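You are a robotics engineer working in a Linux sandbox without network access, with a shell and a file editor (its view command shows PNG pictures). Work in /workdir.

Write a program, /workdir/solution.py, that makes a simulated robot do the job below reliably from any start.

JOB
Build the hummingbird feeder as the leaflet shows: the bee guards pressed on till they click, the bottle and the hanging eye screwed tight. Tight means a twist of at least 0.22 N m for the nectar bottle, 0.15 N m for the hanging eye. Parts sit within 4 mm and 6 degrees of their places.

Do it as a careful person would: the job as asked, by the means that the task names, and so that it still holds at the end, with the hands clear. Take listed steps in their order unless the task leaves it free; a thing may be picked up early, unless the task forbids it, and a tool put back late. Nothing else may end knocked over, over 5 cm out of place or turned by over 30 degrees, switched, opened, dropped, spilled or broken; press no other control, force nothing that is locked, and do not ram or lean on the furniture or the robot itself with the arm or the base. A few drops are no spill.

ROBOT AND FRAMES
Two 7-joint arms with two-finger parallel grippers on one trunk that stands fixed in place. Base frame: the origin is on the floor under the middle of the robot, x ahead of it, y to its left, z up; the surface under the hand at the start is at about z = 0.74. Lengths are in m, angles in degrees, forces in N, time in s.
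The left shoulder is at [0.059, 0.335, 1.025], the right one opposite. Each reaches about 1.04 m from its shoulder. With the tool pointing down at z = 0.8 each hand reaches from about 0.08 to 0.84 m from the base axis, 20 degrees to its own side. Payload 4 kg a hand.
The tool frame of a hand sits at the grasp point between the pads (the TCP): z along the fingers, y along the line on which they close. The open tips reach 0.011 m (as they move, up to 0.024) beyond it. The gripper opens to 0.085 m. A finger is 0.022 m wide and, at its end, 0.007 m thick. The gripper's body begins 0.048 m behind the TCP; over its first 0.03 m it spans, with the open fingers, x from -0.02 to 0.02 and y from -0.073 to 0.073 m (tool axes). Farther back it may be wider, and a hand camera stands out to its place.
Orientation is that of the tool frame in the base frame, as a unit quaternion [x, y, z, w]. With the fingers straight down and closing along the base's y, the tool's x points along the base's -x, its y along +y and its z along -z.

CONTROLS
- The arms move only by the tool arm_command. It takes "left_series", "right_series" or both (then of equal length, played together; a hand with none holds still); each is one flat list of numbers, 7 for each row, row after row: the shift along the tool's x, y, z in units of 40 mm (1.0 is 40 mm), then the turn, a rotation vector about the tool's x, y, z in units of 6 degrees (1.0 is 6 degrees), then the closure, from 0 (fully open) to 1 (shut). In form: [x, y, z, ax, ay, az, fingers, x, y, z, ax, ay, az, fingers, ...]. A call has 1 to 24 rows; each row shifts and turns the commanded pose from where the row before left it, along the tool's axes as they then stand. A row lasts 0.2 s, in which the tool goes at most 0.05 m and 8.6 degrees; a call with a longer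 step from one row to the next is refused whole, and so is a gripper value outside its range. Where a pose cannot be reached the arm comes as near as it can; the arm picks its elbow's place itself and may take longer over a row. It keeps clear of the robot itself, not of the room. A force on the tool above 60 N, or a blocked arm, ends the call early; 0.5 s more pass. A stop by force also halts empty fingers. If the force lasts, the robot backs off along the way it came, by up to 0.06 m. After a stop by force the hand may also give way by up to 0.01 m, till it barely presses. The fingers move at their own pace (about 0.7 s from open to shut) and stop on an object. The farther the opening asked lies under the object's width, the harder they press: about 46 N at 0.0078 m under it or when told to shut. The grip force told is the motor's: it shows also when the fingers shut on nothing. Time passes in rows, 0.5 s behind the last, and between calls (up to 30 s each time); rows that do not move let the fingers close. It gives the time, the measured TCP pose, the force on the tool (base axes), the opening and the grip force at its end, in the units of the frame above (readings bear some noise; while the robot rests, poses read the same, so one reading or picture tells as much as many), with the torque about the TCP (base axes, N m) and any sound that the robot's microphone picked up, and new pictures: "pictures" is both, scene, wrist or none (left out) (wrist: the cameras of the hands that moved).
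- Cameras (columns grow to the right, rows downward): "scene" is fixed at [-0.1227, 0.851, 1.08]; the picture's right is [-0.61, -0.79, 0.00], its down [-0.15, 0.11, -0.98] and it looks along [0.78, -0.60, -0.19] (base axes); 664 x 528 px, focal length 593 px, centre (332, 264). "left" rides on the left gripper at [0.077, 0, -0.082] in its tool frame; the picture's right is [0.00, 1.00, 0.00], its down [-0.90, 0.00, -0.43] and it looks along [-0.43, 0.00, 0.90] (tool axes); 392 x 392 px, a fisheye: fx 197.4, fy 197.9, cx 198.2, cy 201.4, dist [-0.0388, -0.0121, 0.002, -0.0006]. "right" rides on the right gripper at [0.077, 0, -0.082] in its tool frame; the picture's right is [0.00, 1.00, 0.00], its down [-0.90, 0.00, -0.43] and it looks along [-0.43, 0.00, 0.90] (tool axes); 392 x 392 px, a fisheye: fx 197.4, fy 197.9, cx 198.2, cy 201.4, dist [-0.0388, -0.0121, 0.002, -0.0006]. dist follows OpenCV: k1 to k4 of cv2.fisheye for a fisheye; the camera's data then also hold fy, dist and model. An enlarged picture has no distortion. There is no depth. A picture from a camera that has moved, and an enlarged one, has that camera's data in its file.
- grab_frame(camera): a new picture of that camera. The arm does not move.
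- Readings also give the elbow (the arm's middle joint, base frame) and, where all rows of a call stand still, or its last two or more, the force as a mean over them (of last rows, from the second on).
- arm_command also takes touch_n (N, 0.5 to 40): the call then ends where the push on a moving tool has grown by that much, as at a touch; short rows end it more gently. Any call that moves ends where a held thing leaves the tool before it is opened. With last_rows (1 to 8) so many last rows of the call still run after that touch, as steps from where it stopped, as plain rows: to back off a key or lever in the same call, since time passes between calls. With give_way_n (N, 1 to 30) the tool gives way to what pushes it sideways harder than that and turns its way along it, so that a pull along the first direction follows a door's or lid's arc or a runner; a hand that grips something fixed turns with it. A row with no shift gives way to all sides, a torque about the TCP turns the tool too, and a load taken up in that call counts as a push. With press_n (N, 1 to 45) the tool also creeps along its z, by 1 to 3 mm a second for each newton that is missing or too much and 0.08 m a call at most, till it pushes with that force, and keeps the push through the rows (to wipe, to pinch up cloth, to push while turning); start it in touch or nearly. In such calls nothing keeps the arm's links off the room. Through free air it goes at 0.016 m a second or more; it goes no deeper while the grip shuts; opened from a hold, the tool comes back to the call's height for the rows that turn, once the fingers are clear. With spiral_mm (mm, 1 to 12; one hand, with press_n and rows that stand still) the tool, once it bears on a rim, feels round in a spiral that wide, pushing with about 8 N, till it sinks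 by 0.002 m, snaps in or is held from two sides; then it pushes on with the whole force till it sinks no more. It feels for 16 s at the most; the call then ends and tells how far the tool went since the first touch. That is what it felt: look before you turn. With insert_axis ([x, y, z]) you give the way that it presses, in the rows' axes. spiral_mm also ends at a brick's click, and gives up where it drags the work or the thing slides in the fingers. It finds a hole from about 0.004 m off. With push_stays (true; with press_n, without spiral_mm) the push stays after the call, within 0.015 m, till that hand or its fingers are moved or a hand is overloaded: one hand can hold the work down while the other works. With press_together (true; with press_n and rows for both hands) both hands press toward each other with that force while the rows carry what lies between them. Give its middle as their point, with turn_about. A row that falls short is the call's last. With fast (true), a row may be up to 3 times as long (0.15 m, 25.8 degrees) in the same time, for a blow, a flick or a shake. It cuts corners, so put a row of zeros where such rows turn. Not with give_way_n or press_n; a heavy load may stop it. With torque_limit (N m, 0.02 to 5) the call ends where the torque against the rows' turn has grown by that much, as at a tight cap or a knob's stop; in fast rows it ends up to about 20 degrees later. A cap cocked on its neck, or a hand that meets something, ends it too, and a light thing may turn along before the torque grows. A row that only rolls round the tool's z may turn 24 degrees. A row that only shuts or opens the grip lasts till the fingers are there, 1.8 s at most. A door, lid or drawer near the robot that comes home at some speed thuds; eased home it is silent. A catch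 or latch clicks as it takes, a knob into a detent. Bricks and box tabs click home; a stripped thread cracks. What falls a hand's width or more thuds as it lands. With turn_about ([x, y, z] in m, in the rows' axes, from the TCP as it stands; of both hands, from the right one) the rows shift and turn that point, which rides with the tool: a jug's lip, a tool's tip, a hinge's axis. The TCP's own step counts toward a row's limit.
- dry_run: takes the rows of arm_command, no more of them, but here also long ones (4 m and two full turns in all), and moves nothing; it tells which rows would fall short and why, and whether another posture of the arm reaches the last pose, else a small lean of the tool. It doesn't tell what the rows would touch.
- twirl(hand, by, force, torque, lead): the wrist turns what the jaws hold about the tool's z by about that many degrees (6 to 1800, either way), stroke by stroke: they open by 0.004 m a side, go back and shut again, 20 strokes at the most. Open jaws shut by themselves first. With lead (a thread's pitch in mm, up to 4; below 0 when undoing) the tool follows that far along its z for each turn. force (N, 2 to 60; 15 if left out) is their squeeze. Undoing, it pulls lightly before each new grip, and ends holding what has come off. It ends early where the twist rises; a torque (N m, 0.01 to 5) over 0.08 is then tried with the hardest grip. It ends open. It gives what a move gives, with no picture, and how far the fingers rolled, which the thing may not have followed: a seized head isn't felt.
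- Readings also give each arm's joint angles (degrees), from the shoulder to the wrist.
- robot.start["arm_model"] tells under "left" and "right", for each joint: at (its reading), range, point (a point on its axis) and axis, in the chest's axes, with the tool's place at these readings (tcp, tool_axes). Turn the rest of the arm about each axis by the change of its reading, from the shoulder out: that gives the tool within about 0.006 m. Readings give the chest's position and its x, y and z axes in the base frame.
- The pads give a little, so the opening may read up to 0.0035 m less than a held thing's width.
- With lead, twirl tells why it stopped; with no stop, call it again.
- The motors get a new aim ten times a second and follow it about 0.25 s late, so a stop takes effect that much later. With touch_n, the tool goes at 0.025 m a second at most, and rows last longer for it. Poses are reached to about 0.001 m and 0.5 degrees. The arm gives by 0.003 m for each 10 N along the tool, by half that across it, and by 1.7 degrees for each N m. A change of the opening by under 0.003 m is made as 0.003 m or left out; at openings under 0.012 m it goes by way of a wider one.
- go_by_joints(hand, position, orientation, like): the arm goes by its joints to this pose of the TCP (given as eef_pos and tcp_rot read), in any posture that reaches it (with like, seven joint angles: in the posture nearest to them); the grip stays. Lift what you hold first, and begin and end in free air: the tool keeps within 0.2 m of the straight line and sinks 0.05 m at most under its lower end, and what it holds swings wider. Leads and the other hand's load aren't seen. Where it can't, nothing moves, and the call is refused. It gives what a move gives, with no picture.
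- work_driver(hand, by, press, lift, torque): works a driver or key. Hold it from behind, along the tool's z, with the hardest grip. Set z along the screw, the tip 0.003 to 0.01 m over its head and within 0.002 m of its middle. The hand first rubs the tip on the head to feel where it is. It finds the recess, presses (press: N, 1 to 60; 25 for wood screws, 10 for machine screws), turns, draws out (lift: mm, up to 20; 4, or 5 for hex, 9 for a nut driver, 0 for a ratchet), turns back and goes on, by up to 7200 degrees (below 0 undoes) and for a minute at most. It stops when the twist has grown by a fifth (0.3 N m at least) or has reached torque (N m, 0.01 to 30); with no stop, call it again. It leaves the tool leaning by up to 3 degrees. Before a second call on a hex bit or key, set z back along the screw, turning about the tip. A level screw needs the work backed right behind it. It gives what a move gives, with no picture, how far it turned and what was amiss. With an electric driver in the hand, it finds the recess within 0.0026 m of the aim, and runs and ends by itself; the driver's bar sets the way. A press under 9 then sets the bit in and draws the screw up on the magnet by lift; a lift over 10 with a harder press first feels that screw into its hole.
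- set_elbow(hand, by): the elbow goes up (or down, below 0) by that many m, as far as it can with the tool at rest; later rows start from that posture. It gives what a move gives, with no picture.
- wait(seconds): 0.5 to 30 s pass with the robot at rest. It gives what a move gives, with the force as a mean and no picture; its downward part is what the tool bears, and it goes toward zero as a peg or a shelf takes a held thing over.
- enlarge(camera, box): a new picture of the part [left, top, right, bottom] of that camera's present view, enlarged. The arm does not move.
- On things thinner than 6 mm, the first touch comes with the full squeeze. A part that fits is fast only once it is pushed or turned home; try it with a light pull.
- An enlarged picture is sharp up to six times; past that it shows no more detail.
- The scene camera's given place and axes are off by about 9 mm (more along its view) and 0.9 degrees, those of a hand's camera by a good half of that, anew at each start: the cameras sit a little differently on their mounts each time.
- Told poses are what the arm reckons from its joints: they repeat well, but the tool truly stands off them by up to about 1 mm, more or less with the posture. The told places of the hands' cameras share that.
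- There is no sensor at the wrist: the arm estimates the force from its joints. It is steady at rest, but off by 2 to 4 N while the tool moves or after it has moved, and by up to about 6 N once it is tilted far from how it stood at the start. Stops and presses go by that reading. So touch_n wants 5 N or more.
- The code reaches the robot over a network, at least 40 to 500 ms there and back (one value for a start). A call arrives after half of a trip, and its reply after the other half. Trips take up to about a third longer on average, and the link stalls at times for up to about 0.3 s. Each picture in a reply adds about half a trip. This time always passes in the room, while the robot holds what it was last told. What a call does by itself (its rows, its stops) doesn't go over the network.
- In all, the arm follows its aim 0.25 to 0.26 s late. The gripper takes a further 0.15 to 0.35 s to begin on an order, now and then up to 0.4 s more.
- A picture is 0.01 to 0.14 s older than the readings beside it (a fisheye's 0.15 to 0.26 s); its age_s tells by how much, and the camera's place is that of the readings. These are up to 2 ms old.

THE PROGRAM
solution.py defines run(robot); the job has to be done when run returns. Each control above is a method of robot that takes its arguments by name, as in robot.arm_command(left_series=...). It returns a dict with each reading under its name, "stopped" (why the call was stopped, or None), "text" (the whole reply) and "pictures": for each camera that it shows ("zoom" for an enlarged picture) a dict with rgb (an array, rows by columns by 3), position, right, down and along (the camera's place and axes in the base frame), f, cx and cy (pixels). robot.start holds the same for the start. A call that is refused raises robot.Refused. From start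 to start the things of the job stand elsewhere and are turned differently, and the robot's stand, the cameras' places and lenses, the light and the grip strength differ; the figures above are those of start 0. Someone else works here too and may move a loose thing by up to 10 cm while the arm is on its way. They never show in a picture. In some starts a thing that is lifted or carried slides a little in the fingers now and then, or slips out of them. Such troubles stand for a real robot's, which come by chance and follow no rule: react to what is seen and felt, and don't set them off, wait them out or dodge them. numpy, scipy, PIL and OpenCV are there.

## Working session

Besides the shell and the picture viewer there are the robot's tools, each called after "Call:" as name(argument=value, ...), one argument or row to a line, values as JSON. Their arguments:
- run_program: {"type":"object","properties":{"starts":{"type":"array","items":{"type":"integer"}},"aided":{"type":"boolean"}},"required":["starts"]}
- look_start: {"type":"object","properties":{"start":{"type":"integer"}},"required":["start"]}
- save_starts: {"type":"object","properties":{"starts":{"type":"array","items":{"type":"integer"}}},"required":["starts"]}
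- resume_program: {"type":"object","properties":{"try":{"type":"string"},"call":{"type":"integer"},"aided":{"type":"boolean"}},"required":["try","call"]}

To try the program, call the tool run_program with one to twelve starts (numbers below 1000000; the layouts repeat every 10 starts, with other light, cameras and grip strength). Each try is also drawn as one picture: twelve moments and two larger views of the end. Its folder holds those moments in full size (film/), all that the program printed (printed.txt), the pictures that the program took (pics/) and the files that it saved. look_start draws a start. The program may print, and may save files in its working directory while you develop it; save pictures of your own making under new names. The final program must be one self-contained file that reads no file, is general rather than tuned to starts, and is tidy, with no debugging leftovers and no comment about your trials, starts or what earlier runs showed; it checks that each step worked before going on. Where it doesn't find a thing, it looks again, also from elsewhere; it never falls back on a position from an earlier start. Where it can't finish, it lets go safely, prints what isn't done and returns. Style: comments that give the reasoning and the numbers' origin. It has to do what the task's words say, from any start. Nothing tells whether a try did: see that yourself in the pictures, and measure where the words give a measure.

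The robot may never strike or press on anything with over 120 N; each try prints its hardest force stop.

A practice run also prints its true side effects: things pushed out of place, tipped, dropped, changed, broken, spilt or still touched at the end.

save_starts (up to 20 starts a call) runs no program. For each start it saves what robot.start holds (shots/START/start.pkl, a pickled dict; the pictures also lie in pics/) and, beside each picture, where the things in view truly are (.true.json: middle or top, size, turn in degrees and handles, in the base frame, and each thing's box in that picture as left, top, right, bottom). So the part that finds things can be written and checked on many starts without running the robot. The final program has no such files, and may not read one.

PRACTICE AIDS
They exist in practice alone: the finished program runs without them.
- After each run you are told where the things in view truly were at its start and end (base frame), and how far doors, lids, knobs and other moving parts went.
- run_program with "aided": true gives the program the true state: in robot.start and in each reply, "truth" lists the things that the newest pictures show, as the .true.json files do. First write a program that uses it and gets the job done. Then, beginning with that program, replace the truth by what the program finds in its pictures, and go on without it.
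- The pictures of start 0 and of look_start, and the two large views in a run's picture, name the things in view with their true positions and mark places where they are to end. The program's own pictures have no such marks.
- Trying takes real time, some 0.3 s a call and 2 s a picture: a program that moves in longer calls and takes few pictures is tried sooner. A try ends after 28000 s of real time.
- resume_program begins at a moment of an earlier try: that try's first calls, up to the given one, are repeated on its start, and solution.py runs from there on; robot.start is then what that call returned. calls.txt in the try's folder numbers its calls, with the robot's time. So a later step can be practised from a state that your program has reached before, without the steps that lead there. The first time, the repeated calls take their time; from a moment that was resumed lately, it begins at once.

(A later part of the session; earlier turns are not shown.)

```bash
cd /workdir; sed -n 1,460p src/7_job.py
```

```text
# ---------------------------------------------------------------- handling

class Hands:
    """Finding, taking and putting down. The left hand mounts; the right one fetches from afar and holds."""
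    # Four enlargements that together cover the table in front of a hand, in fisheye pixels.
    TILES = [(79, 116, 208, 253), (93, 43, 207, 134), (188, 116, 318, 253), (190, 43, 304, 134)]

    def __init__(self, robot):
        self.link, self.room = Link(robot), Room()
        self.left, self.right = Arm(self.link, 'left'), Arm(self.link, 'right')
        self.plan = Planner(self.room, self.left, self.right)
        self.mishap = None   # the place where a step last went wrong

    @property
    def base(self):
        return self.room.one(BASE_KIND)

    def go(self, arm, end):
        if arm.goal.near(end, 0.015, 12):
            if not arm.goal.near(end, 0.0025, 2):
                arm.glide(end)
            return
        step = 0.016 if arm.load and arm.load.kind is BOTTLE_KIND else 0.048   # flung, it would roll off the table
        way = self.plan.route(arm, end)
        if arm.reaches(way):
            arm.glide(*way, step=step)
            if arm.load or abs(arm.roll_over) < 95:
                return
        self.unwind(arm)
        way = self.plan.route(arm, end)
        if not arm.reaches(way):
            raise Trouble(f'the {arm.name} hand finds no way')
        arm.glide(*way, step=step)

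    def unwind(self, arm):
        """Stops high over the table and gets the elbow up and the wrist to mid-range, which opens most ways."""
        hub = Pose(np.array([0.58, 0.33 * arm.side, 1.08]), aim(0, 25))
        ways = [self.plan.route(arm, end) for end in (hub, Pose(hub.p, arm.goal.R))]
        ways += [[arm.goal + UP * rise] for rise in (0.3, 0.2, 0.12)]
        way = next(filter(arm.reaches, ways), None)
        if way is None:
            raise Trouble(f'the {arm.name} arm is stuck')
        arm.glide(*way)
        arm.jump(hub)

    def park(self, arm):
        rest = Pose(np.array([0.4, 0.56 * arm.side, 1.0]), aim(20 * arm.side))
        if not arm.goal.near(rest, 0.03, 12):
            self.go(arm, rest)

    def travel(self, arm, end):
        """Goes there once the other hand, unless it holds something, is out of the way."""
        other = self.right if arm is self.left else self.left
        if other.grasp is None:
            self.park(other)
        self.go(arm, end)

    def scan(self, arm):
        return [arm.picture(box) for box in self.TILES] + [arm.picture()]

    def take_in(self, views):
        for view in views:
            self.room.chart(view)
        for view in sorted(views, key=lambda view: view.lens is not None):   # the sharp ones first
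            self.room.notice(view)

    def survey(self):
        """Maps the table and corrects the places of both hand cameras."""
        self.room.forget()
        self.left.jump(lookout(0.5, 0.42))
        self.right.jump(lookout(0.5, -0.2))
        views = {}
        for arm in (self.left, self.right):
            arm.gains = arm.gains * arm.picture().balance()
            views[arm] = self.scan(arm)
        self.take_in(views[self.left] + views[self.right])
        self.calibrate(self.right)
        self.travel(self.left, lookout(0.5, 0.14))
        views[self.left] += self.scan(self.left)
        self.take_in(views[self.left][-5:])
        self.calibrate(self.left)
        self.room.forget()
        for arm, seen in views.items():
            for view in seen:
                view.mount(arm.mount)
        self.take_in(views[self.left] + views[self.right])
        self.find(BASE_KIND)
        self.base.seat = Pose(np.zeros(3))

    def calibrate(self, arm):
        """Sees one flat part from near and far and from opposite sides; only the true mount makes them agree."""
        marks = [part for part in self.room.loose(FLOWER_KIND) + self.room.loose(GASKET_KIND) if part.pose.lean < 20]
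        marks.sort(key=lambda part: abs(apart(part.middle, arm.shoulder) - 0.5) + 0.08 * (part.kind is GASKET_KIND))
        for mark in marks:
            shape, heading = mark.kind.shape, arm.heading(mark.middle)
            poses = [self.plan.raised(arm, arm.viewpoint(mark.middle + aside * level(heading), heading + side, 0, far))
                     for side, far, aside in ((-90, 0.27, 0.05), (-90, 0.15, 0), (90, 0.15, 0), (90, 0.27, -0.07))]
            if arm.strain(*poses) == np.inf:
                continue
            views = [arm.look(mark.middle, 0.06)]
            for pose in poses:
                self.go(arm, pose)
                views.append(arm.look(mark.middle, 0.04))
            # An error along the camera's axis makes the mark look higher or lower than it is.
            turns, spread = range(0, 72, 12) if shape.period else (0,), [0.02, 0.02, 0.015, 0, 0, 15]
            fits = [fit(view, shape, mark.pose, 0.022, turns, spread) for view in views]
            fits, mount = [found for found in fits if found.support > 0.45], arm.mount
            if len(fits) < 4:
                self.room.notice(arm.picture())
                continue
            # The views have to agree on which petal is which, so all take their turn from the clearest one.
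            clearest = max(fits, key=lambda found: found.support).pose
            fits = [fit(found.edges.view, shape, Pose(found.pose.p, clearest.R), 0.003, spread=spread) for found in fits]
            fits = [found for found in fits if found.edges]
            pose = Pose(clearest.p * FLAT + UP * mark.floor, clearest.R)
            for _ in range(3):
                mount, pose, miss = calibrate([found.edges for found in fits], pose, mount)
                fits = [fit(found.edges.view, shape, pose, 0.003) for found in fits]
                fits = [found for found in fits if found.support > 0.4]
                if len(fits) < 4:
                    break
            if len(fits) >= 4 and miss < 1.5:
                arm.mount = mount
                return
        raise Trouble(f'the {arm.name} camera could not be checked')

    def find(self, kind):
        """The loose parts of that kind. If none is known, both hands look over the table from ever new places."""
        for x, y in product((0.52, 0.63), (0.14, 0.45, -0.15, -0.4)):
            if self.room.loose(kind):
                break
            arm = self.left if y > 0 else self.right
            self.travel(arm, lookout(x, y + 0.08 * self.plan.whim()))
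            self.take_in(self.scan(arm))
        parts = self.room.loose(kind)
        if not parts:
            raise Trouble(f'no {kind.name} is to be seen')
        return [part for part in parts if part.floor > TABLE + 0.005] or parts   # first what lies on the feeder

    def overlook(self, point):
        """Looks at that place and round it from higher up, and gives the arm that did."""
        arm = self.left if apart(point, self.left.shoulder) < apart(point, self.right.shoulder) + 0.2 else self.right
        self.travel(arm, self.plan.vantage(arm, point, 0.3))
        arm.grip(arm.FULL_OPENING)   # they hide the least so
        if apart(point, self.base.pose.p) < 0.2:
            self.track(arm)
        self.room.notice(arm.look(point, 0.14))
        self.room.notice(arm.picture())
        return arm

    def stray(self, kind, place):
        """Where a part of that kind lies near that place in a way that no fit explains. Two views tell how high."""
        arm = self.overlook(place)
        far = arm.look(place, 0.14)
        first = self.room.stray(far, kind)
        if first is None or not self.room.misses(kind):
            return None
        point = far.meet(first, TABLE + 0.025)
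        self.go(arm, self.plan.vantage(arm, point, 0.18))
        near = arm.look(point, kind.shape.radius + 0.025)
        second = self.room.stray(near, kind)
        if second is None:
            return None
        floor = TABLE + DECK * (apart(point, self.base.pose.p) < DECK_RADIUS - 0.005)
        height = min(floor + np.arange(4, 40) * MM,
                     key=lambda z: np.hypot(apart(far.meet(first, z), near.meet(second, z)), 0.1 * (z - floor - 0.012)))
        return near.meet(second, height)

    def look_past(self, arm, part, margin):
        """A view of the base or its ring, without what the hand's load and the tall parts cover."""
        view = arm.look(part.middle, part.kind.shape.radius + margin)
        if arm.load:
            view.hide(arm.load.kind.shape, arm.pose @ arm.hold)
        for tall in self.room.mounted(BOTTLE_KIND, MOAT_KIND):
            view.hidden |= view.paint(tall.kind.shape.pieces, tall.pose, 2)
        return view

    def locate(self, arm, reach=0.012):
        """Finds the feeder in a new picture, by its ring once that is on, and tells whether it did."""
        guide = (self.room.mounted(RING_KIND) or [self.base])[0]
        view = self.look_past(arm, guide, reach)
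        found = fit(view, self.room.marks(BASE) if guide is self.base else RING, guide.pose, reach, range(-36, 36, 6))
        askew = guide is not self.base and hanging(view, guide.middle, found)
        if askew:
            guide.pose, guide.seat, guide.done = askew.pose, None, False
            raise Trouble('the perch ring has come out of its seat')
        if found.support < 0.45 or found.seen < 40:
            return False
        self.room.move_base(found.pose @ guide.seat.inverse())
        return True

    def track(self, arm):
        """Finds the feeder from where the hand is, or else from higher up and as far off as it may have been moved."""
        if not self.locate(arm):
            self.go(arm, self.plan.vantage(arm, self.base.middle, 0.3))
            self.locate(arm, 0.11)
            if not self.locate(arm, 0.02):
                raise Trouble('the feeder is not where it was')

    def confirm(self, arm, part):
        """Measures the part from close by, and notes whatever else has changed round it."""
        kind = part.kind
        if part.floor > TABLE + 0.005:
            self.track(arm)
        self.room.notice(arm.picture())
        if part in self.room.parts:
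            view = arm.look(part.middle, kind.shape.radius + 0.015)
            if part.seat is not None:
                found = fit(view, kind.face(part.pose), part.pose, 0.004, range(-90, 90, 15))
            else:
                # A long part that lies half under the hand could be taken the wrong way round afresh.
                known = fit(view, kind.shape, part.pose, 0.01) if kind.leans[0] and part.pose.lean > 20 else Fit(None)
                found = identify(view, kind, view.project(part.middle), part.floor, 0.012, known)
            if found.support > 0.3:
                part.pose, part.sharpness = found.pose, view.scale(part.middle)
                return
            if part.seat is None:
                self.room.parts.remove(part)
                pixel = self.room.stray(view, kind)
                if pixel is not None and self.plan.doubt:   # it is there, but leans on something
                    self.pluck(Part(kind, Pose(view.meet(pixel, TABLE + 0.01) - kind.shape.middle)))
        raise Trouble(f'the {kind.name} is not where it was seen')

    def take(self, parts, decide):
        """Takes one of the parts as decide() plans it, before and after a close look. Gives the grasp, or None."""
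        grasp = decide(parts)
        for look in range(4):
            if grasp is None:
                return None
            self.plan.detour = 0.4 * 3 ** look   # so that it does not waver between two grasps that are about as good
            arm, part, planned = grasp.arm, grasp.part, grasp.tool
            arm.asked = grasp.grip.wide * MM
            self.travel(arm, planned + UP * HOVER)
            self.confirm(arm, part)
            grasp = decide([part])
            if grasp and grasp.arm is arm and grasp.tool.near(planned, 0.012, 12):
                self.pick_up(grasp)
                return grasp
        raise Trouble(f'the {part.kind.name} looks different each time')

    def pick_up(self, grasp):
        arm = grasp.arm
        self.close(grasp, grasp.tool + UP * HOVER)
        arm.load, arm.hold = grasp.part, arm.pose.inverse() @ grasp.part.pose
        arm.hold.p[1] = grasp.hold.p[1]   # the fingers centre it

    def close(self, grasp, start):
        """Feels its way from the start to the grasp and shuts the fingers."""
        arm, name = grasp.arm, grasp.part.kind.name
        arm.asked = grasp.grip.wide * MM
        self.travel(arm, start)
        if abs(arm.opening - arm.asked) > 0.004:
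            arm.grip(arm.asked)
        arm.grasp = grasp
        if not arm.feel(grasp.tool, 0.003):
            raise Trouble(f'the fingers met something on their way to the {name}')
        if grasp.grip.gauged:
            self.gauge(grasp)
        if grasp.grip.tight is None:
            arm.pinch()
        else:
            arm.grip(grasp.grip.tight * MM)
        if not arm.holds(grasp.grip):
            raise Trouble(f'the fingers missed the {name}')

    def gauge(self, grasp):
        """Sets the fingertips' height from a touch of the table, as told poses are off by up to 1 mm."""
        arm, tool = grasp.arm, grasp.tool
        gap = tool.p[2] - fingertip(arm.opening) - grasp.part.floor
        arm.push(-UP * (gap + 0.004))
        tool += UP * (arm.pose.p[2] + gap - self.plan.whim() * MM - tool.p[2])
        for above in (0.004, 0.0015, 0):   # the last steps go one way, as a joint that reverses sticks
            arm.glide(tool + UP * above)

    def let_go(self, arm):
        """Opens the fingers and draws them back."""
        grip, part = arm.grasp.grip, arm.grasp.part
        on_feeder = part.seat is not None and grip is part.kind.upright
        arm.relax()
        arm.load = None
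        arm.grip((part.kind.fitting.release if on_feeder else grip.wide) * MM)
        arm.grasp = None
        arm.glide(withdrawn(arm.goal, part.kind))

    def set_down(self, grasp):
        arm, part = grasp.arm, grasp.part
        tool = grasp.goal @ arm.hold.inverse()
        self.travel(arm, tool + UP * (0.03 if grasp.grip.tight is None else 0.015))   # it may hang any way down
        arm.feel(tool + -UP * 0.004, 0.007, 0.004)
        lean = min(part.kind.leans, key=lambda lean: abs(lean - grasp.goal.lean))
        yaw = azimuth(grasp.goal.axis) if lean else grasp.goal.yaw
        part.pose, part.sharpness = part.kind.shape.resting(grasp.goal(part.kind.shape.middle), TABLE, lean, yaw), 0
        self.let_go(arm)

    def pluck(self, part):
        """Moves the part to a free place without regard to how it lies, and tells whether there was a way to."""
        grasp = self.plan.pluck(part)
        if grasp:
            self.pick_up(grasp)
            self.set_down(grasp)
            self.room.parts = self.room.others(part)
            self.overlook(grasp.goal.p)
        return grasp is not None

    def free(self, arm, here):
        """Gets the hand empty and clear. A loose part goes to a free place on the table, or else down right here."""
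        part = arm.load
        if part and part.seat is None:
            if not arm.holds(arm.grasp.grip):
                self.room.parts = self.room.others(part)   # it fell, and has to be found anew
                arm.load = None
            else:
                part.pose = arm.pose @ arm.hold
                grasp = Grasp(arm, part, arm.grasp.grip, arm.pose, 0)
                if not here and self.plan.onto_table(grasp, self.plan.crowding(part)) < np.inf:
                    return self.set_down(grasp)
                arm.feel(arm.goal + -UP * (part.floor - TABLE + 0.005), np.inf)
                part.pose = arm.pose @ arm.hold
        if arm.grasp:
            self.let_go(arm)

    def recover(self):
        """Frees both hands and looks at the place where the step went wrong."""
        busy = min((self.left, self.right), key=lambda arm: (arm.grasp is None, arm.pose.p[2]))
        self.mishap = busy.pose.p * FLAT + UP * TABLE
        for arm in (self.right, self.left):
            for attempt in range(6):
                with suppress(Trouble):
                    self.free(arm, attempt > 2)
                    break
        if self.left.grasp is None and self.right.grasp is None and self.room.mounted(BASE_KIND):
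            with suppress(Trouble):
                self.overlook(self.mishap)


def lookout(x, y):
    return Pose(np.array([x, y, 1.04]), aim(0, 25))


# --------------------------------------------------------------------- job

@dataclass(frozen=True)
class Thread:
    pitch: float
    angle: float     # from the first touch to the seat
    steps: tuple     # degrees between two torque readings, while it is far from tight and when it is nearly so
    anchor: Kind     # the part by which the other hand holds the feeder


# Held by a guard the feeder gives some 70 degrees for each N m; held by the bottle it is far stiffer.
THREADS = {BOTTLE_KIND: Thread(0.003, 720, (5, 2), GUARD_KIND), EYE_KIND: Thread(0.001, 1440, (1.5, 0.5), BOTTLE_KIND)}
# 0.22 and 0.15 N m are asked. Friction in the joints puts an arm's reading off by up to 0.2 N m.
TWIST = 0.42


class Job(Hands):
    PATIENCE = 12   # failures in a row before it gives up
    # For a part that stands on the rim, in mm; the narrowest holes take their post from 0.7 mm off.
    NUDGES = [(0, 0), (-1, 0), (1, 0), (0, 1), (0, -1), (0, 0)]

    def build(self):
        """Works through the leaflet, and gives the kinds of part that are not done."""
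        steps = {BASE_KIND: self.begin, RING_KIND: self.fit_ring, GASKET_KIND: self.fit_gasket,
                 FLOWER_KIND: self.fit_flower, GUARD_KIND: self.fit_guard, BOTTLE_KIND: self.fit_bottle,
                 MOAT_KIND: self.fit_moat, EYE_KIND: self.fit_eye}
        most = 0
        while True:
            undone = [kind for kind in steps if self.room.wants(kind)]
            if not undone or self.plan.doubt >= self.PATIENCE or self.left.grasp or self.right.grasp:
                return undone
            try:
                if self.plan.doubt % 4 and self.room.mounted(BASE_KIND):   # not always, as it may chase a shadow
                    self.rescue()
                steps[undone[0]]()
            except Trouble as trouble:
                print(f'{undone[0].name}: {trouble}')
                self.plan.doubt += 1
                self.recover()
            # Once all parts of a kind are on, any other of that kind was a mistaken sighting.
            self.room.parts = [part for part in self.room.parts if part.seat is not None or self.room.wants(part.kind)]
            done = sum(part.done for part in self.room.parts)
            if done > most:
                most, self.plan.doubt = done, 0

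    def begin(self):
        self.survey()
        self.base.done = True

    def relocate(self, parts, decide):
        """Moves one of these parts to a free place on the table."""
        grasp = self.take(parts, decide)
        if grasp is None:
            raise Trouble('a part that is in the way cannot be moved')
        self.set_down(grasp)

    def fetch(self, kind):
        """Gets a part of that kind into the left hand, upright and fit for a seat, and gives the grasp."""
        checked = False
        for _ in range(8):
            parts = self.find(kind)
            grasp = self.take(parts, self.plan.next_move)
            if grasp is None and not checked:   # they may lie otherwise than it seemed from afar
                checked = True
                for part in parts:
                    self.confirm(self.overlook(part.middle), part)
            elif grasp is None:
                self.dislodge(parts)
            elif grasp.seat is None:
                self.set_down(grasp)
            else:
                return grasp
        raise Trouble('it cannot be brought to the feeder')

    def dislodge(self, parts):
        """Gets one of the parts, none of which can be taken the proper way, to lie differently or more freely."""
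        if any(self.pluck(part) for part in parts):
            return
        for part in parts:
            if self.room.off_feeder(part.points) < 0.03:
                self.set_aside(part.middle)
                raise Trouble('the feeder was in the way')
        self.relocate(self.plan.blockers(parts), self.plan.clearance)

    def rescue(self):
        """Gets missing parts that have fallen on the feeder, into its ring or on other parts back on the bare table."""
        for kind, place in product(KINDS, (self.base.middle, self.mishap)):
            point = self.stray(kind, place) if kind is not RING_KIND and self.room.misses(kind) else None
            if point is None:
                continue
            # Moving the feeder helps where its rim is in the way. Every third time, the fingers are not tried first.
            at_rim = apart(point, self.base.pose.p) > DECK_RADIUS - 0.005 and self.room.off_feeder(point) < 0.08
            plucked = (self.plan.doubt % 3 or not at_rim) and self.pluck(Part(kind, Pose(point - kind.shape.middle)))
            if at_rim and not plucked:
                self.set_aside(point)
            if (at_rim or plucked) and self.room.misses(kind):
                raise Trouble(f'the {kind.name} that fell is still missing')

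    def set_aside(self, point):
        """Lifts the feeder off what lies at that point, in its ring or against it."""
        arm = self.left
        self.hold_feeder(arm, BOTTLE_KIND if self.room.mounted(BOTTLE_KIND) else BASE_KIND)
        shift = self.plan.refuge(arm.goal, point)
        if self.plan.home is None:
            self.plan.home = self.base.pose.p
        arm.glide(arm.goal + UP * LIFT, arm.goal + UP * LIFT + shift, step=0.008)
        self.room.move_base(self.base.pose + shift)
        arm.feel(arm.goal + -UP * (LIFT + 0.004), 0.007, 0.003)
        self.let_go(arm)
        self.overlook(point)

    def make_room(self):
        """Clears the table where the feeder stands and where it is to stand, as far out as its ring."""
        for _ in range(8):
            parts = [part for part in self.room.loose() if part.kind is not RING_KIND and self.plan.in_berth(part)]
            if not parts:
                return
            self.relocate(parts, self.plan.relocation)

    def draw_near(self, limit):
        """Slides the feeder to within that distance of the left shoulder, where the upright hand reaches over it."""
```

```bash
cd /workdir; sed -n 460,790p src/7_job.py
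```

```text
        """Slides the feeder to within that distance of the left shoulder, where the upright hand reaches over it."""
        arm = self.left
        if apart(self.base.pose.p, arm.shoulder) < limit and self.plan.home is None:
            return
        self.make_room()
        self.travel(arm, self.plan.vantage(arm, self.base.middle, 0.22))
        self.track(arm)
        self.hold_feeder(arm, BOTTLE_KIND if self.room.mounted(BOTTLE_KIND) else BASE_KIND)
        shift = self.plan.berth(limit - 0.008) - self.base.pose.p
        arm.glide(arm.goal + shift, step=0.008)
        self.room.move_base(self.base.pose + shift)
        self.plan.home = None
        self.let_go(arm)
        self.track(arm)

    def hold_feeder(self, arm, kind):
        grasp = self.plan.anchor(arm, kind)
        if grasp is None:
            raise Trouble(f'the {arm.name} hand cannot get hold of the feeder')
        self.close(grasp, withdrawn(grasp.tool, kind))

    def line_up(self, grasp):
        """Holds the part just short of its seat, measures both from that one place and gives the seat's pose."""
        arm, kind = grasp.arm, grasp.part.kind
        fitting = kind.fitting
        for _ in range(3):
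            goal = self.base.pose @ grasp.seat
            tool = goal @ arm.hold.inverse() + UP * (fitting.clear - fitting.seat) * MM
            start = tool + -level(tool.yaw) * fitting.short * MM
            self.travel(arm, start)
            self.track(arm)
            if (self.base.pose @ grasp.seat).near(goal, 0.008, 8):
                break
            self.plan.onto_feeder(grasp, self.plan.crowding(grasp.part))
        else:
            raise Trouble('the feeder does not stay in its place')
        if not arm.goal.near(start, 0.01, 10):
            self.go(arm, start)
        held, guess = arm.pose @ arm.hold, Pose(self.base.pose(grasp.seat.p * FLAT), self.base.pose.R)
        shape = kind.face(held)
        view = arm.look(held(shape.middle), shape.radius + 0.008)
        # The wide ring may droop in the fingers; the other parts keep the height and lean at which they were taken.
        spread = [0.005, 0.005, 0.003, 3, 3, 3] if kind is RING_KIND else None
        found = fit(view, shape, held, 0.003 if kind is EYE_KIND else 0.006, spread=spread)
        if found.support < 0.35 or not arm.holds(grasp.grip):
            raise Trouble('it has slid in the fingers')
        arm.hold = arm.pose.inverse() @ found.pose
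        view = arm.look(guess(fitting.spigot.middle), 0.06 if kind is RING_KIND else 0.025)
        view.hide(kind.shape, found.pose)
        spigot = fit(view, fitting.spigot, guess, 0.005 if fitting.spigot in (NECK, STUD) else 0.0035)
        pose = spigot.pose if spigot.support > 0.35 else guess
        if fitting.spigot is NECK:
            self.room.shift_in_ring(pose)
        return pose @ Pose(grasp.seat.p * UP, grasp.seat.R)

    def insert(self, arm, goal, fitting):
        """Lowers the part onto that seat, and tells whether it went on."""
        def at(height):
            return goal.p * FLAT + UP * (TABLE + height * MM)

        arm.glide(*(Pose(at(height), goal.R) @ arm.hold.inverse() for height in (fitting.clear, fitting.top + 5)),
                  step=0.02)
        # A joint that reverses sticks for a moment and throws the hand off by up to 1 mm, so it is set right on the way.
        for height in (fitting.top + 3, fitting.top + 1.5):
            arm.glide(arm.goal + (at(height) - arm.pose(arm.hold.p)))
        end = arm.goal + -UP * (arm.pose(arm.hold.p) - at(fitting.entered - 10))[2]
        return arm.feel(end, 0.01, fitting.pace * MM)

    def put_on(self, kind):
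        """Fetches a part and sets it on its seat. The left hand still holds it."""
        grasp = self.fetch(kind)
        arm, part = grasp.arm, grasp.part
        for nudge in self.NUDGES:
            goal = self.line_up(grasp) + aim(arm.goal.yaw) @ [*nudge, 0] * MM
            self.link.sounds = ''
            if self.insert(arm, goal, kind.fitting):
                part.seat, part.pose = grasp.seat, self.base.pose @ grasp.seat
                return part
            arm.glide(arm.goal + UP * 0.01)
        raise Trouble('it does not go on')

    def check(self, part, final=True):
        """Looks whether the part sits in its place. If it finally does not, it is loose again, unless screwed on."""
        arm, shape = self.left, part.kind.face(part.pose)
        self.track(arm)
        view = arm.look(part.pose(shape.middle), shape.radius + 0.012)
        found = fit(view, shape, part.pose, 0.005, shape.turns)
        seen = found.support > 0.3
        part.done = seen and found.pose.near(part.pose, 0.004, 180 if part.wound else 4)
        if final and not part.done:
            if not part.wound:
                part.pose, part.seat, part.sharpness = found.pose if seen else part.pose, None, 0
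            raise Trouble('it does not sit right')

    def press(self, arm, limit):
        """Pushes down, giving way sideways, until something clicks or the push reaches the limit in N."""
        for depth in [0.01] + [0.004] * 12:
            force = arm.read('wrist_force')
            if 'snap' in self.link.sounds or force[2] > limit:
                break
            arm.push(force * FLAT * 0.3 * MM * (force[2] > 10) - UP * depth)
        arm.relax()
        return 'snap' in self.link.sounds

    def touch_down(self, point, opening, turn=0):
        """Brings the left fingertips, that far apart, down on what lies at the point; tells the height they stop at."""
        arm, side = self.left, self.left.heading(point) + turn
        tools = [pads_at(point + UP * 0.003, side, tilt, 0.003, opening) for tilt in (0, 10, 20, 30)]
        tool = next((tool for tool in tools if arm.strain(tool, tool + UP * 0.04) < 0.8), tools[-1])
        arm.asked = opening
        self.travel(arm, tool + UP * 0.025)
        arm.grip(opening)
        arm.glide(tool + UP * 0.021)
        arm.feel(tool + -UP * 0.004, 0.007)
        return arm.pose.p[2] - tool.p[2]

    def fit_ring(self):
        ring = self.room.one(RING_KIND)
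        if ring is None or ring.seat is None:
            self.make_room()
            ring = self.put_on(RING_KIND)
            self.let_go(self.left)
        # From now on the ring shows where the feeder is, so its place on the base is measured with care.
        self.travel(self.left, self.plan.vantage(self.left, self.base.middle, 0.22))
        self.track(self.left)
        view = self.look_past(self.left, ring, 0.008)
        rim = fit(view, RING, ring.pose, 0.004)
        posts = fit(view, self.room.marks(POSTS), self.base.pose, 0.004, range(-36, 36, 3))
        if min(rim.support, posts.support) < 0.35:
            raise Trouble('the ring and the posts are not seen clearly')
        ring.pose = rim.pose
        self.room.shift_in_ring(posts.pose)
        if abs(nearest(ring.seat.yaw, 0, 72)) > 3.5:
            ring.seat = None
            raise Trouble('its spokes are not in line with the posts')
        ring.done = True

    def fit_gasket(self):
        if not self.room.mounted(GASKET_KIND):
            self.draw_near(0.65)
            self.put_on(GASKET_KIND)
            self.let_go(self.left)
        # It was let go at the top of the neck and may have jammed there. Fingers astride the 26 mm neck push it home.
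        arm, gasket = self.left, self.room.one(GASKET_KIND)
        self.track(arm)
        for turn in (0, 60, -60):
            neck = fit(arm.look(self.base.pose(NECK.middle), 0.025), NECK, self.base.pose, 0.005)
            if neck.support > 0.35:
                self.room.shift_in_ring(neck.pose)
            if self.touch_down(gasket.pose(UP * 0.006), 0.0305, turn) > 0.003:
                self.press(arm, 12)
            arm.grip(0.044)   # or they might pull it up again
            arm.glide(arm.goal + UP * 0.05)
            self.check(gasket, turn < 0)
            if gasket.done:
                return

    def fit_flower(self):
        flower = next((part for part in self.room.mounted(FLOWER_KIND) if not part.done), None)
        if flower is None:
            flower = self.put_on(FLOWER_KIND)
            self.let_go(self.left)
        self.check(flower)

    def fit_guard(self):
        arm = self.left
        guard = next((part for part in self.room.mounted(GUARD_KIND) if not part.done), None)
        if guard is None:
            guard = self.put_on(GUARD_KIND)
            guard.done = self.press(arm, 44)   # more would slide it through the fingers
            self.let_go(arm)
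        if not guard.done:
            self.travel(arm, self.plan.vantage(arm, guard.middle, 0.18))
            self.check(guard)
            guard.done, self.link.sounds = False, ''
            self.touch_down(guard.pose(UP * 0.016), 0)
            guard.done = self.press(arm, 50)   # the arm stops itself at 60 N
            arm.glide(arm.goal + UP * 0.03)
        if not guard.done:
            raise Trouble('it does not click')

    def fit_bottle(self):
        self.screw_on(BOTTLE_KIND)

    def fit_moat(self):
        if self.room.mounted(EYE_KIND):
            return self.centre_moat()
        if not self.room.mounted(MOAT_KIND):
            self.put_on(MOAT_KIND)
            self.let_go(self.left)
        self.check(self.room.one(MOAT_KIND))

    def fit_eye(self):
        eye = self.screw_on(EYE_KIND)
        # 4 mm are allowed, and the measure is good to about 1 mm.
        if apart(*self.axes()) > min(3 + 0.3 * self.plan.doubt, 4) * MM:
            self.room.one(MOAT_KIND).done = eye.done = False
            self.retake(eye)
            self.hold_feeder(self.right, BOTTLE_KIND)
            self.wind(eye, -min(120, self.left.wrist + 160), 6)
            raise Trouble('the moat has wandered off its axis')

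    def axes(self):
        """Where the axes of the eye and of the moat under it are, measured in one picture."""
        arm, eye, moat = self.left, self.room.one(EYE_KIND), self.room.one(MOAT_KIND)
        view = arm.look(moat.pose(UP * 0.02), 0.045)
        pose = fit(view, CROWN, eye.pose, 0.005, CROWN.turns).pose
        view.hide(EYE, pose)
        found = fit(view, MOAT, Pose(pose.p * FLAT + moat.pose.p * UP), 0.007)
        if found.support < 0.3:
            raise Trouble('the moat is not seen clearly')
        return pose.p, found.pose.p

    def centre_moat(self):
        """Pushes the moat back under the slackened eye, by shutting the fingers round it on the eye's axis."""
        arm, moat, grip = self.left, self.room.one(MOAT_KIND), MOAT_KIND.upright
        self.travel(arm, self.plan.vantage(arm, moat.middle, 0.16))
        self.track(arm)
        axis, middle = self.axes()
        side = nearest(azimuth(middle - axis) + 90, arm.heading(axis), 180)
        tool = pads_at(axis * FLAT + moat.pose(UP * grip.at * MM) * UP, side, 0, grip.depth * MM, grip.width * MM)
        self.close(Grasp(arm, moat, grip, tool, 0), tool + UP * HOVER)
        self.let_go(arm)
        arm.glide(tool + UP * HOVER)   # past the top of the eye
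        moat.done = True   # it is measured again once the eye is tight

    def screw_on(self, kind):
        """Screws a part on and makes it tight."""
        if self.room.mounted(kind):
            self.retake(self.room.one(kind))
        else:
            self.draw_near(0.666)
            self.reckon(self.put_on(kind), 0)
        part = self.left.load
        self.run_down(part)
        self.hold_feeder(self.right, THREADS[kind].anchor)
        self.tighten(part)
        self.let_go(self.left)
        self.let_go(self.right)
        self.check(part)
        return part

    def retake(self, part):
        self.draw_near(0.645)   # the hand has to get higher over it than when it brought it
        if not self.take([part], self.plan.in_place):
            raise Trouble('it cannot be taken hold of again')

    def reckon(self, part, by):
        """Notes that the part has been turned on by that angle, and how high it now stands."""
        thread = THREADS[part.kind]
        part.wound += by
        part.seat = Pose(UP * (part.kind.fitting.seat * MM + thread.pitch * max(0, thread.angle - part.wound) / 360),
                         part.seat.R)

    def wind(self, part, by, rate=23):
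        """Turns the part on by that angle, following its thread."""
        self.left.roll(by, THREADS[part.kind].pitch * by / 360, rate)
        self.reckon(part, by)

    def regrip(self, part):
        """Takes a new hold half a turn back, as high as the part now stands, and bears on it with a few N."""
        arm, foot = self.left, TABLE + part.seat.p[2]
        held = arm.pose @ arm.hold
        arm.grip(part.kind.fitting.release * MM)
        arm.roll(-180, arm.goal(arm.grasp.hold.p)[2] - foot)
        arm.grip(0)
        if not arm.holds(arm.grasp.grip):
            raise Trouble('the fingers missed it')
        arm.hold = arm.pose.inverse() @ Pose(held.p * FLAT + UP * foot, held.R)
        arm.push(-UP * 0.003)

    def run_down(self, part):
        """Screws the part on with one hand until it seats, which shows by the light feeder turning along."""
        arm, thread = self.left, THREADS[part.kind]
        arm.push(-UP * 0.003)
        while part.wound < thread.angle - 61:
            if arm.wrist > 70:
                self.regrip(part)
            self.wind(part, min(thread.angle - 60 - part.wound, 100 - arm.wrist))
        # The rest goes slowly: a jerk would turn the loose ring and flowers on the base.
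        self.locate(arm)
        for _ in range(18):
            if arm.wrist > 80:
                self.regrip(part)
            before = self.base.pose.yaw
            self.wind(part, 30, 6)
            if self.locate(arm) and nearest(self.base.pose.yaw - before, 0, 72) < -8:
                if arm.wrist > 50:
                    self.regrip(part)
                    self.locate(arm)
                return
        raise Trouble('its thread does not take')

    def tighten(self, part):
        """Turns on in small steps, against the right hand, until both arms feel the twist."""
        arm, holder, (coarse, fine) = self.left, self.right, THREADS[part.kind].steps
        lever = apart(holder.grasp.part.pose.p, self.base.pose.p)

        def borne():
            return -holder.read('torque')[2] - np.cross(holder.pose.p - arm.pose.p, holder.read('wrist_force'))[2]

        zero, rest, limit = borne(), arm.read('wrist_force'), part.wound + 150
        turning, holding = [0] * 4, [0] * 4   # single readings scatter by 0.1 N m, so four are averaged
        while np.mean(turning[-4:]) < TWIST * (1 if np.mean(holding[-4:]) > 0.7 * TWIST else 1.5):
            if part.wound > limit:
                raise Trouble('it does not get tight')
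            if arm.wrist > 140:
                self.regrip(part)
            self.wind(part, fine if np.mean(turning[-2:]) > 0.6 * TWIST else coarse)
            turning.append(arm.read('torque')[2])
            # Held by one guard, the feeder also pushes the turning hand aside, with the twist over that lever.
            holding.append(max(borne() - zero, lever * apart(arm.read('wrist_force'), rest)))
        # The arms are wound up like springs, and would throw the feeder about if they let go now.
        for _ in range(4):
            self.wind(part, -coarse)
            if arm.read('torque')[2] < 0.15:
                break


def run(robot):
    job = Job(robot)
    undone = job.build()
    for arm in (job.right, job.left):
        with suppress(Trouble):
            job.park(arm)
    print('Not done: ' + ', '.join(kind.name for kind in undone) if undone else 'The feeder is built.')
```

```bash
cd /workdir; cat src/4_room.py
```

```text
# ------------------------------------------------------ parts on the table

@dataclass(frozen=True)
class Grip:
    """One way to hold a part, in mm."""
    at: float           # height on the part's axis at which the pads bear
    depth: float        # how far under that point their lowest corner goes
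    width: float        # the opening on the part
    wide: float         # the opening that goes round it
    tight: float        # the opening asked to hold it; None if that has to be felt
    aside: float = 0    # a ring is taken by its wall, this far from its axis
    first: float = 0    # the camera stands at this angle to the part's x ...
    step: float = 15    # ... plus a multiple of this
    tilts: tuple = (28, 36, 20, 10, 0)   # best first: at 28 the camera looks straight down on the part's place
    banks: tuple = (0,)   # the hand may lean this far sideways round a lying part, to reach farther
    give: float = 4     # the opening may read this much under the width, as the pads or the part give
    gauged: bool = False   # the depth has to be exact, so it is measured from a touch of the table


@dataclass(frozen=True)
class Fitting:
    """How a part goes on the feeder, in mm; the heights are those of its foot over the table."""
    spigot: Shape       # what it goes over
    top: float          # the top of that
    entered: float      # under this height it has gone over it, and does not stand on its rim
    seat: float
    clear: float        # it is measured at this height ...
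    short: float        # ... and this far short of its place, so that the camera sees both
    release: float      # the opening that lets go of it without touching its neighbours
    pace: float = 4     # it is lowered by this much a row; a narrow hole wants time to centre it


@dataclass(eq=False)
class Kind:
    name: str
    shape: Shape
    colour: str         # the patch of colour by which it is found
    count: int
    leans: tuple        # the leans at which it comes to rest, the likeliest first
    fitting: Fitting = None
    upright: Grip = None
    lying: tuple = ()     # best first
    inverted: Grip = None   # for a part that lies on its head
    anchor: Grip = None   # holds the whole feeder by it, from the side
    carry: Grip = None    # takes the place of the upright grip for a move across the table
    fill: float = 0.7     # at least this share of its outline shows its colour

    def face(self, pose):
        """What can be seen of it clearly from above at that pose."""
        if self.shape is EYE and abs((pose.p[2] - TABLE) / MM - self.fitting.seat) < 5:
            return CROWN
        return CAP if self.shape is BOTTLE and pose.lean < 20 else self.shape


# Hollow plastic and rubber are squeezed by 2 to 3 mm, solid parts as hard as the hand can.
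BASE_KIND = Kind('feeder base', BASE, 'red', 1, (0,), anchor=Grip(46, 5, 26, 34, 20, tilts=(20, 10, 28, 36)))
RING_KIND = Kind('perch ring', RING, 'green', 1, (0,), Fitting(POSTS, 30, 12, 8, 62, 0, 20),
                 Grip(8, 5, 7.6, 22, 0, 97.8, 18, 36, (0, 10, 20, 28)), fill=0.25)
# Taken by its wall the gasket stays round. The fingers have to get under the middle of that wall, or they
# ride up on it, and yet leave 2 mm of it free to go over the neck when the inner one lands there.
GASKET_KIND = Kind('gasket', GASKET, 'black', 1, (0,), Fitting(NECK, 50, 56, 30, 64, 30, 23),
                   Grip(6, 4, 10.5, 20, 4.5, 13.9, tilts=(0,), gauged=True),
                   carry=Grip(6, 4, 39.8, 50, 17, tilts=(0,), give=23))
FLOWER_KIND = Kind('flower', FLOWER, 'white', 5, (0, 180, 60), Fitting(POST, 54, 34, 30, 63, 22, 38),
                   Grip(12, 8, 31, 45, 28, 0, 18, 36), (Grip(12, 8, 31, 45, 28),), Grip(4.5, 4.5, 19.2, 33, 16))
GUARD_KIND = Kind('bee guard', GUARD, 'yellow', 5, (0, 90, 180, 155), Fitting(POST, 54, 48.5, 44.5, 63, 22, 25, 2.5),
                  Grip(9, 6.3, 15.2, 30, 0), (Grip(9, 6.5, 15.2, 30, 0),), Grip(6, 6, 15.2, 30, 0),
                  anchor=Grip(6.2, 4.2, 15.2, 28, 0, tilts=(70, 60)))
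BOTTLE_KIND = Kind('nectar bottle', BOTTLE, 'clear', 1, (90, 0), Fitting(NECK, 50, 46, 36, 70, 50, 72),
                   Grip(100, 10, 58, 78, 0, tilts=(0,)),
                   (Grip(80, 17, 58, 80, 0), Grip(80, 9, 58, 74, 0, banks=(0, 20, -20))),
                   anchor=Grip(48, 4.4, 58, 78, 0, tilts=(80, 70, 60)))
MOAT_KIND = Kind('ant moat', MOAT, 'red', 1, (0, 180, 85), Fitting(STUD, 181, 155, 151, 190, 40, 70),
                 Grip(15, 10, 53, 70, 50), (Grip(13, 10, 53, 70, 50),), Grip(10, 8, 52, 70, 49))
EYE_KIND = Kind('hanging eye', EYE, 'yellow', 1, (105, 0), Fitting(STUD, 181, 177, 171, 190, 20, 42, 2.5),
                Grip(28, 10, 5.2, 24, 0, 0, 90, 180, (0,)),
                (Grip(28, 5.4, 29.9, 48, 26), Grip(4.6, 2, 21.2, 29, 0, banks=(22, -22))))
KINDS = [BOTTLE_KIND, BASE_KIND, RING_KIND, MOAT_KIND, EYE_KIND, GUARD_KIND, FLOWER_KIND, GASKET_KIND]


@dataclass(eq=False)
class Part:
    kind: Kind
    pose: Pose
    sharpness: float = 0   # pixels per metre in the picture that gave its pose
    seat: Pose = None      # its pose on the base, once it is there
    wound: float = 0       # how far it has been screwed on
    done: bool = False     # checked, and clicked or tight if it has to be

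    @property
    def middle(self):
        return self.pose(self.kind.shape.middle)

    @property
    def points(self):
        return self.pose(self.kind.shape.corners)

    @property
    def floor(self):
        return self.points[:, 2].min()

    @property
    def upright(self):
        """Whether it is taken as a standing part. The ring is, however it hangs."""
        return self.pose.lean < 20 or self.kind is RING_KIND

    def mask(self, view, margin=0.0):
        """Where it shows in that view, with a margin round it."""
        grow = 1 + int(margin * view.scale(self.middle)) if margin else 0
        return view.paint(self.kind.shape.pieces, self.pose, grow) > 0

    def whole(self, view):
        return view.sees(view.project(self.points)).all()


def hollow(view, pose):
    """Whether a guard at that pose shows the hole in its foot, which is half as bright as its closed top."""
    middle, rim = (np.median(pick(view.smooth[..., 1], view.project(pose(lathe([(r, 14.5)]))))) for r in (2, 5.5))
    return middle < 0.7 * rim


def identify(view, kind, pixel, floor, reach, best=Fit(None)):
    """Fits that kind of part round that pixel, in whichever of its resting poses suits best."""
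    shape = kind.shape
    for lean in kind.leans:
        if best.support > 0.75:
            break
        guess = shape.resting(view.meet(pixel, shape.resting(UP, floor, lean)(shape.middle)[2]), floor, lean)
        found = fit(view, kind.face(guess), guess, reach, range(0, 360, 15) if lean % 180 else shape.turns)
        if shape is GUARD and lean == 0 and hollow(view, found.pose):
            continue
        # An unlikelier pose has to be clearly better, the more so the fewer pixels there are to tell by.
        if found.support > best.support + 0.04 + 3 / (shape.radius * view.scale(guess.p)):
            best = found
    return shape is RING and hanging(view, view.meet(pixel, TABLE), best) or best


def hanging(view, place, flat):
    """The fit of a ring that hangs askew, if that is clearly better than the given fit of a level one."""
    if flat.support < 0.75:   # a level ring does better than this in 98 of 100 pictures
        found = fit_askew(view, place)
        if found.support > max(flat.support + 0.1, 0.45) and found.pose.lean > 4:
            return found
    return None


class Room:
    """The table as the cameras saw it: its top, the leaflet and the parts."""
    CELL, CORNER, CELLS = 0.0025, np.array([0.25, -0.7]), np.array([380, 660])

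    def __init__(self):
        self.forget()

    def forget(self):
        self.parts = []
        self.wood = np.zeros(self.CELLS // 4, bool)
        self.paper = np.zeros(self.CELLS // 4, bool)
        self.top = np.zeros(self.CELLS, np.uint8)
        self.fixed = np.full(self.CELLS, TABLE, np.float32)

    def loose(self, kind=None):
        return [part for part in self.parts if part.seat is None and kind in (None, part.kind)]

    def mounted(self, *kinds):
        return [part for part in self.parts if part.seat is not None and part.kind in kinds]

    def wants(self, kind):
        return sum(part.done for part in self.mounted(kind)) < kind.count

    def misses(self, kind):
        return sum(part.kind is kind for part in self.parts) < kind.count

    def off_feeder(self, points):
        """How far the nearest of the points lies outside the feeder as it now is."""
        if not self.mounted(BASE_KIND):
            return np.inf
        rim = RING_RADIUS if self.mounted(RING_KIND) else BASE_RADIUS
        return np.linalg.norm((points - self.one(BASE_KIND).pose.p) * FLAT, axis=-1).min() - rim

    def one(self, kind):
        """The best-seen part of that kind, if there is any."""
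        found = [part for part in self.parts if part.kind is kind]
        return max(found, key=lambda part: (part.seat is not None, part.sharpness), default=None)

    def cells(self, points):
        index = np.clip(((points[..., :2] - self.CORNER) / self.CELL).astype(int), 0, self.CELLS - 1)
        return index[..., 0], index[..., 1]

    def grid(self, every):
        """The middles of squares that many cells wide, on the table."""
        xs, ys = (self.CORNER[k] + self.CELL * every * (np.arange(self.CELLS[k] // every) + 0.5) for k in (0, 1))
        return np.stack(np.meshgrid(xs, ys, [TABLE], indexing='ij'), axis=-1)[:, :, 0]

    def chart(self, view):
        """Adds a view from high up to the map of the table top and the leaflet."""
        pixels = view.project(self.grid(4))
        seen = view.sees(pixels)
        self.wood |= seen & (pick(view.tint('wood'), pixels) > 0.5)
        self.paper |= seen & (pick(view.tint('white'), pixels) > 0.85) & (pick(view.smooth[..., 1], pixels) > 100)
        solid = cv2.morphologyEx(self.wood.astype(np.uint8), cv2.MORPH_OPEN, np.ones((5, 5), np.uint8))
        top = np.zeros_like(solid)
        if solid.any():
            cv2.fillConvexPoly(top, cv2.convexHull(cv2.findNonZero(solid)), 1)
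        # The leaflet is the one white thing wider than 19 cm that has table in front of it, as the floor has not.
        # It is 0.26 m high and leans back at 60 to 65 degrees.
        paper = cv2.morphologyEx(np.uint8(self.paper & ~self.wood), cv2.MORPH_CLOSE, np.ones((3, 3), np.uint8))
        paper &= top & (np.cumsum(top, axis=0) > 15)
        paper = np.maximum.accumulate(cv2.morphologyEx(paper, cv2.MORPH_OPEN, np.ones((3, 19), np.uint8)), axis=0)
        height = np.minimum(2.2 * 4 * self.CELL * np.cumsum(paper, axis=0), 0.28)
        self.fixed = (TABLE + np.kron(height, np.ones((4, 4)))).astype(np.float32)
        self.top = np.kron(top, np.ones((4, 4), np.uint8))

    def relief(self, margin, parts):
        """Height of the leaflet and of these parts over each cell, spread sideways by the margin."""
        heights = self.fixed.copy()
        solids = [part.pose(solid) for part in parts for solid in part.kind.shape.pieces]
        for solid in sorted(solids, key=lambda corners: corners[:, 2].max()):
            hull = cv2.convexHull(((solid[:, 1::-1] - self.CORNER[::-1]) / self.CELL * 8 - 4).astype(np.int32))
            cv2.fillConvexPoly(heights, hull, float(solid[:, 2].max()) + 2 * MM, shift=3)
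        width = 2 * int(round(margin / self.CELL)) + 1
        return cv2.dilate(heights, cv2.getStructuringElement(cv2.MORPH_ELLIPSE, (width, width)))

    def headroom(self, relief, points):
        """How far the points stay above the relief."""
        return float((points[:, 2] - relief[self.cells(points)]).min())

    def others(self, *parts):
        return [part for part in self.parts if part not in parts]

    def move_base(self, pose):
        self.one(BASE_KIND).pose = pose
        for part in self.parts:
            if part.seat is not None:
                part.pose = pose @ part.seat

    def shift_in_ring(self, pose):
        """Notes the base's own pose within its ring, which has 2 mm of play each way and is free to turn."""
        ring = self.one(RING_KIND)
        ring.seat = pose.inverse() @ ring.pose
        self.move_base(pose)

    def marks(self, bare):
        """What shows the base's own place and turn: that shape, or the guards once they hide most of its posts."""
        return GUARDS if len(self.mounted(GUARD_KIND)) > 2 else bare

    def notice(self, view):
        """Brings the list of loose parts up to date from that view."""
        wood = view.tint('wood') > 0.5
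        bare = wood & (view.tint('black') < 0)
        for part in self.loose():
            if view.scale(part.middle) > 600 and part.whole(view) and bare[part.mask(view, 0.006)].mean() > 0.96:
                self.parts.remove(part)   # it is no longer where it was
        for colour in dict.fromkeys(kind.colour for kind in KINDS):
            for patch in view.patches(colour):
                if self.explains(view, patch, colour):
                    continue
                self.add(view, self.recognise(view, patch, colour, wood))
                # Parts that touch show as one patch, so what the known ones leave of it is tried by itself.
                rest = patch.copy()
                for part in self.around(view, patch, colour):
                    rest &= ~part.mask(view, 0.001)
                for piece in split(rest) if rest.sum() < 0.9 * patch.sum() else ():
                    self.add(view, self.recognise(view, piece, colour, wood))

    def around(self, view, patch, colour):
        """The known parts near the patch that can show its colour. Gloss looks clear, and the bottle has all colours."""
        pixel = centre_of(patch)
        return [part for part in self.parts
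                if (colour in part.kind.shape.solids or colour == 'clear' or part.kind is BOTTLE_KIND)
                and np.linalg.norm(view.project(part.middle) - pixel) < 2 * part.kind.shape.radius * view.scale(part.middle)]

    def explains(self, view, patch, colour):
        """Whether a known part covers the patch, and another look at it would tell nothing new."""
        for part in self.around(view, patch, colour):
            sharper = part.kind.colour == colour and view.scale(part.middle) > 1.4 * part.sharpness and part.whole(view)
            if (part.seat is not None or not sharper) and part.mask(view, 0.003)[patch].mean() > 0.85:
                return True
        return False

    def recognise(self, view, patch, colour, wood):
        """The part that shows as that patch, if any."""
        hull = cv2.convexHull(cv2.findNonZero(patch.astype(np.uint8)))
        filled = cv2.fillConvexPoly(np.zeros(patch.shape, np.uint8), hull, 1)
        pixel = centre_of(filled)
        place = view.meet(pixel, TABLE + 0.01)
        scale = view.scale(place)
        # Wood round the patch tells a part from its picture on the leaflet and from things on the floor.
        border = (cv2.dilate(filled, np.ones((11, 11), np.uint8)) > filled) & (view.hidden == 0)
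        if not border.any() or wood[border].mean() < 0.25 or self.fixed[self.cells(place)] > 0.8:
            return None
        best, best_score = None, 0.33
        for kind in KINDS:
            # Under 14 pixels across, a guard cannot be told from the eye's nut.
            if kind.colour != colour or 2 * kind.shape.radius * scale < 14 or scale < 280:
                continue
            nominal = view.paint(kind.shape.pieces, kind.shape.resting(place, TABLE, kind.leans[0])).sum()
            if not 0.4 < filled.sum() / max(nominal, 1) < 2.6:
                continue
            found = identify(view, kind, pixel, TABLE, 0.3 * kind.shape.radius + 0.002)
            if found.pose and view.sees(view.project(found.pose(kind.shape.corners))).mean() > 0.7:
                covered = view.paint(kind.shape.pieces, found.pose, 1)[patch].mean()
                shown = (view.tint(colour) > 0.35) & (view.hidden == 0)
                coloured = shown[view.paint(kind.shape.solids[colour], found.pose) > 0].mean()
                if kind.face(found.pose) is CAP:   # from above, only the stud tells it from a glossy moat
                    coloured *= view.tint('yellow')[view.paint(BOTTLE.solids['yellow'], found.pose, 2) > 0].max() > 0.5
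                score = found.support * covered ** 2 * min(1, coloured / kind.fill) ** 2
                if score > best_score:
                    best, best_score = Part(kind, found.pose, scale), score
        return best

    def add(self, view, new):
        """Enters a sighting, as the part that was known at that place if there is one."""
        if new is None or len(self.mounted(new.kind)) == new.kind.count:
            return
        if new.kind not in (RING_KIND, BOTTLE_KIND) and self.off_feeder(new.points) < 0.003:
            return   # it may lie at any angle there, so it is looked for as a stray
        for part in self.parts:
            if part.kind is new.kind and apart(part.middle, new.middle) < max(0.012, 0.6 * new.kind.shape.radius):
                better = new.sharpness > 0.7 * part.sharpness or apart(part.middle, new.middle) > 0.008
                if better and part.seat is None:
                    part.pose, part.sharpness = new.pose, new.sharpness
                return
        # A piece of a part can pass for a smaller one, as the eye's nut does for a guard.
        for part in self.loose():
            small, large = sorted((part, new), key=lambda one: one.kind.shape.radius)
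            if part.kind.colour == new.kind.colour and pick(large.mask(view), view.project(small.middle)):
                if small is new:
                    return
                self.parts.remove(part)
        self.parts.append(new)

    def stray(self, view, kind):
        """The pixel at which that kind's colour shows over the table, where no known part explains it."""
        shape, middle = kind.shape, view.meet(view.size / 2, TABLE + 0.01)
        scale = view.scale(middle)
        mask = np.any([np.zeros(view.hidden.shape, bool), *view.patches(kind.colour)], axis=0)
        for part in self.parts:
            if kind.colour in part.kind.shape.solids:
                mask &= ~part.mask(view, 0.0005)
        # Slivers under 2 mm are rims of known parts, and the ring's 7 mm bars may cut a patch in two.
        for operation, size in ((cv2.MORPH_OPEN, 0.002), (cv2.MORPH_CLOSE, 0.008)):
            mask = cv2.morphologyEx(np.uint8(mask), operation, np.ones((int(size * scale) | 1,) * 2, np.uint8))
        least = 0.2 * view.paint(shape.pieces, shape.resting(middle, TABLE, kind.leans[0])).sum()
        for patch in sorted(split(mask), key=np.sum, reverse=True):
            pixel, radius = cv2.minEnclosingCircle(cv2.findNonZero(np.uint8(patch)))
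            # The floor beyond the table's edge can look white or black, but it runs out of the picture.
            if not least < patch.sum() == patch[2:-2, 2:-2].sum() or radius > 2.5 * shape.radius * scale:
                continue
            cell = self.cells(view.meet(np.array(pixel), TABLE + 0.01))
            if self.top[cell] and self.fixed[cell] < TABLE + MM:
                return np.array(pixel)
        return None
```

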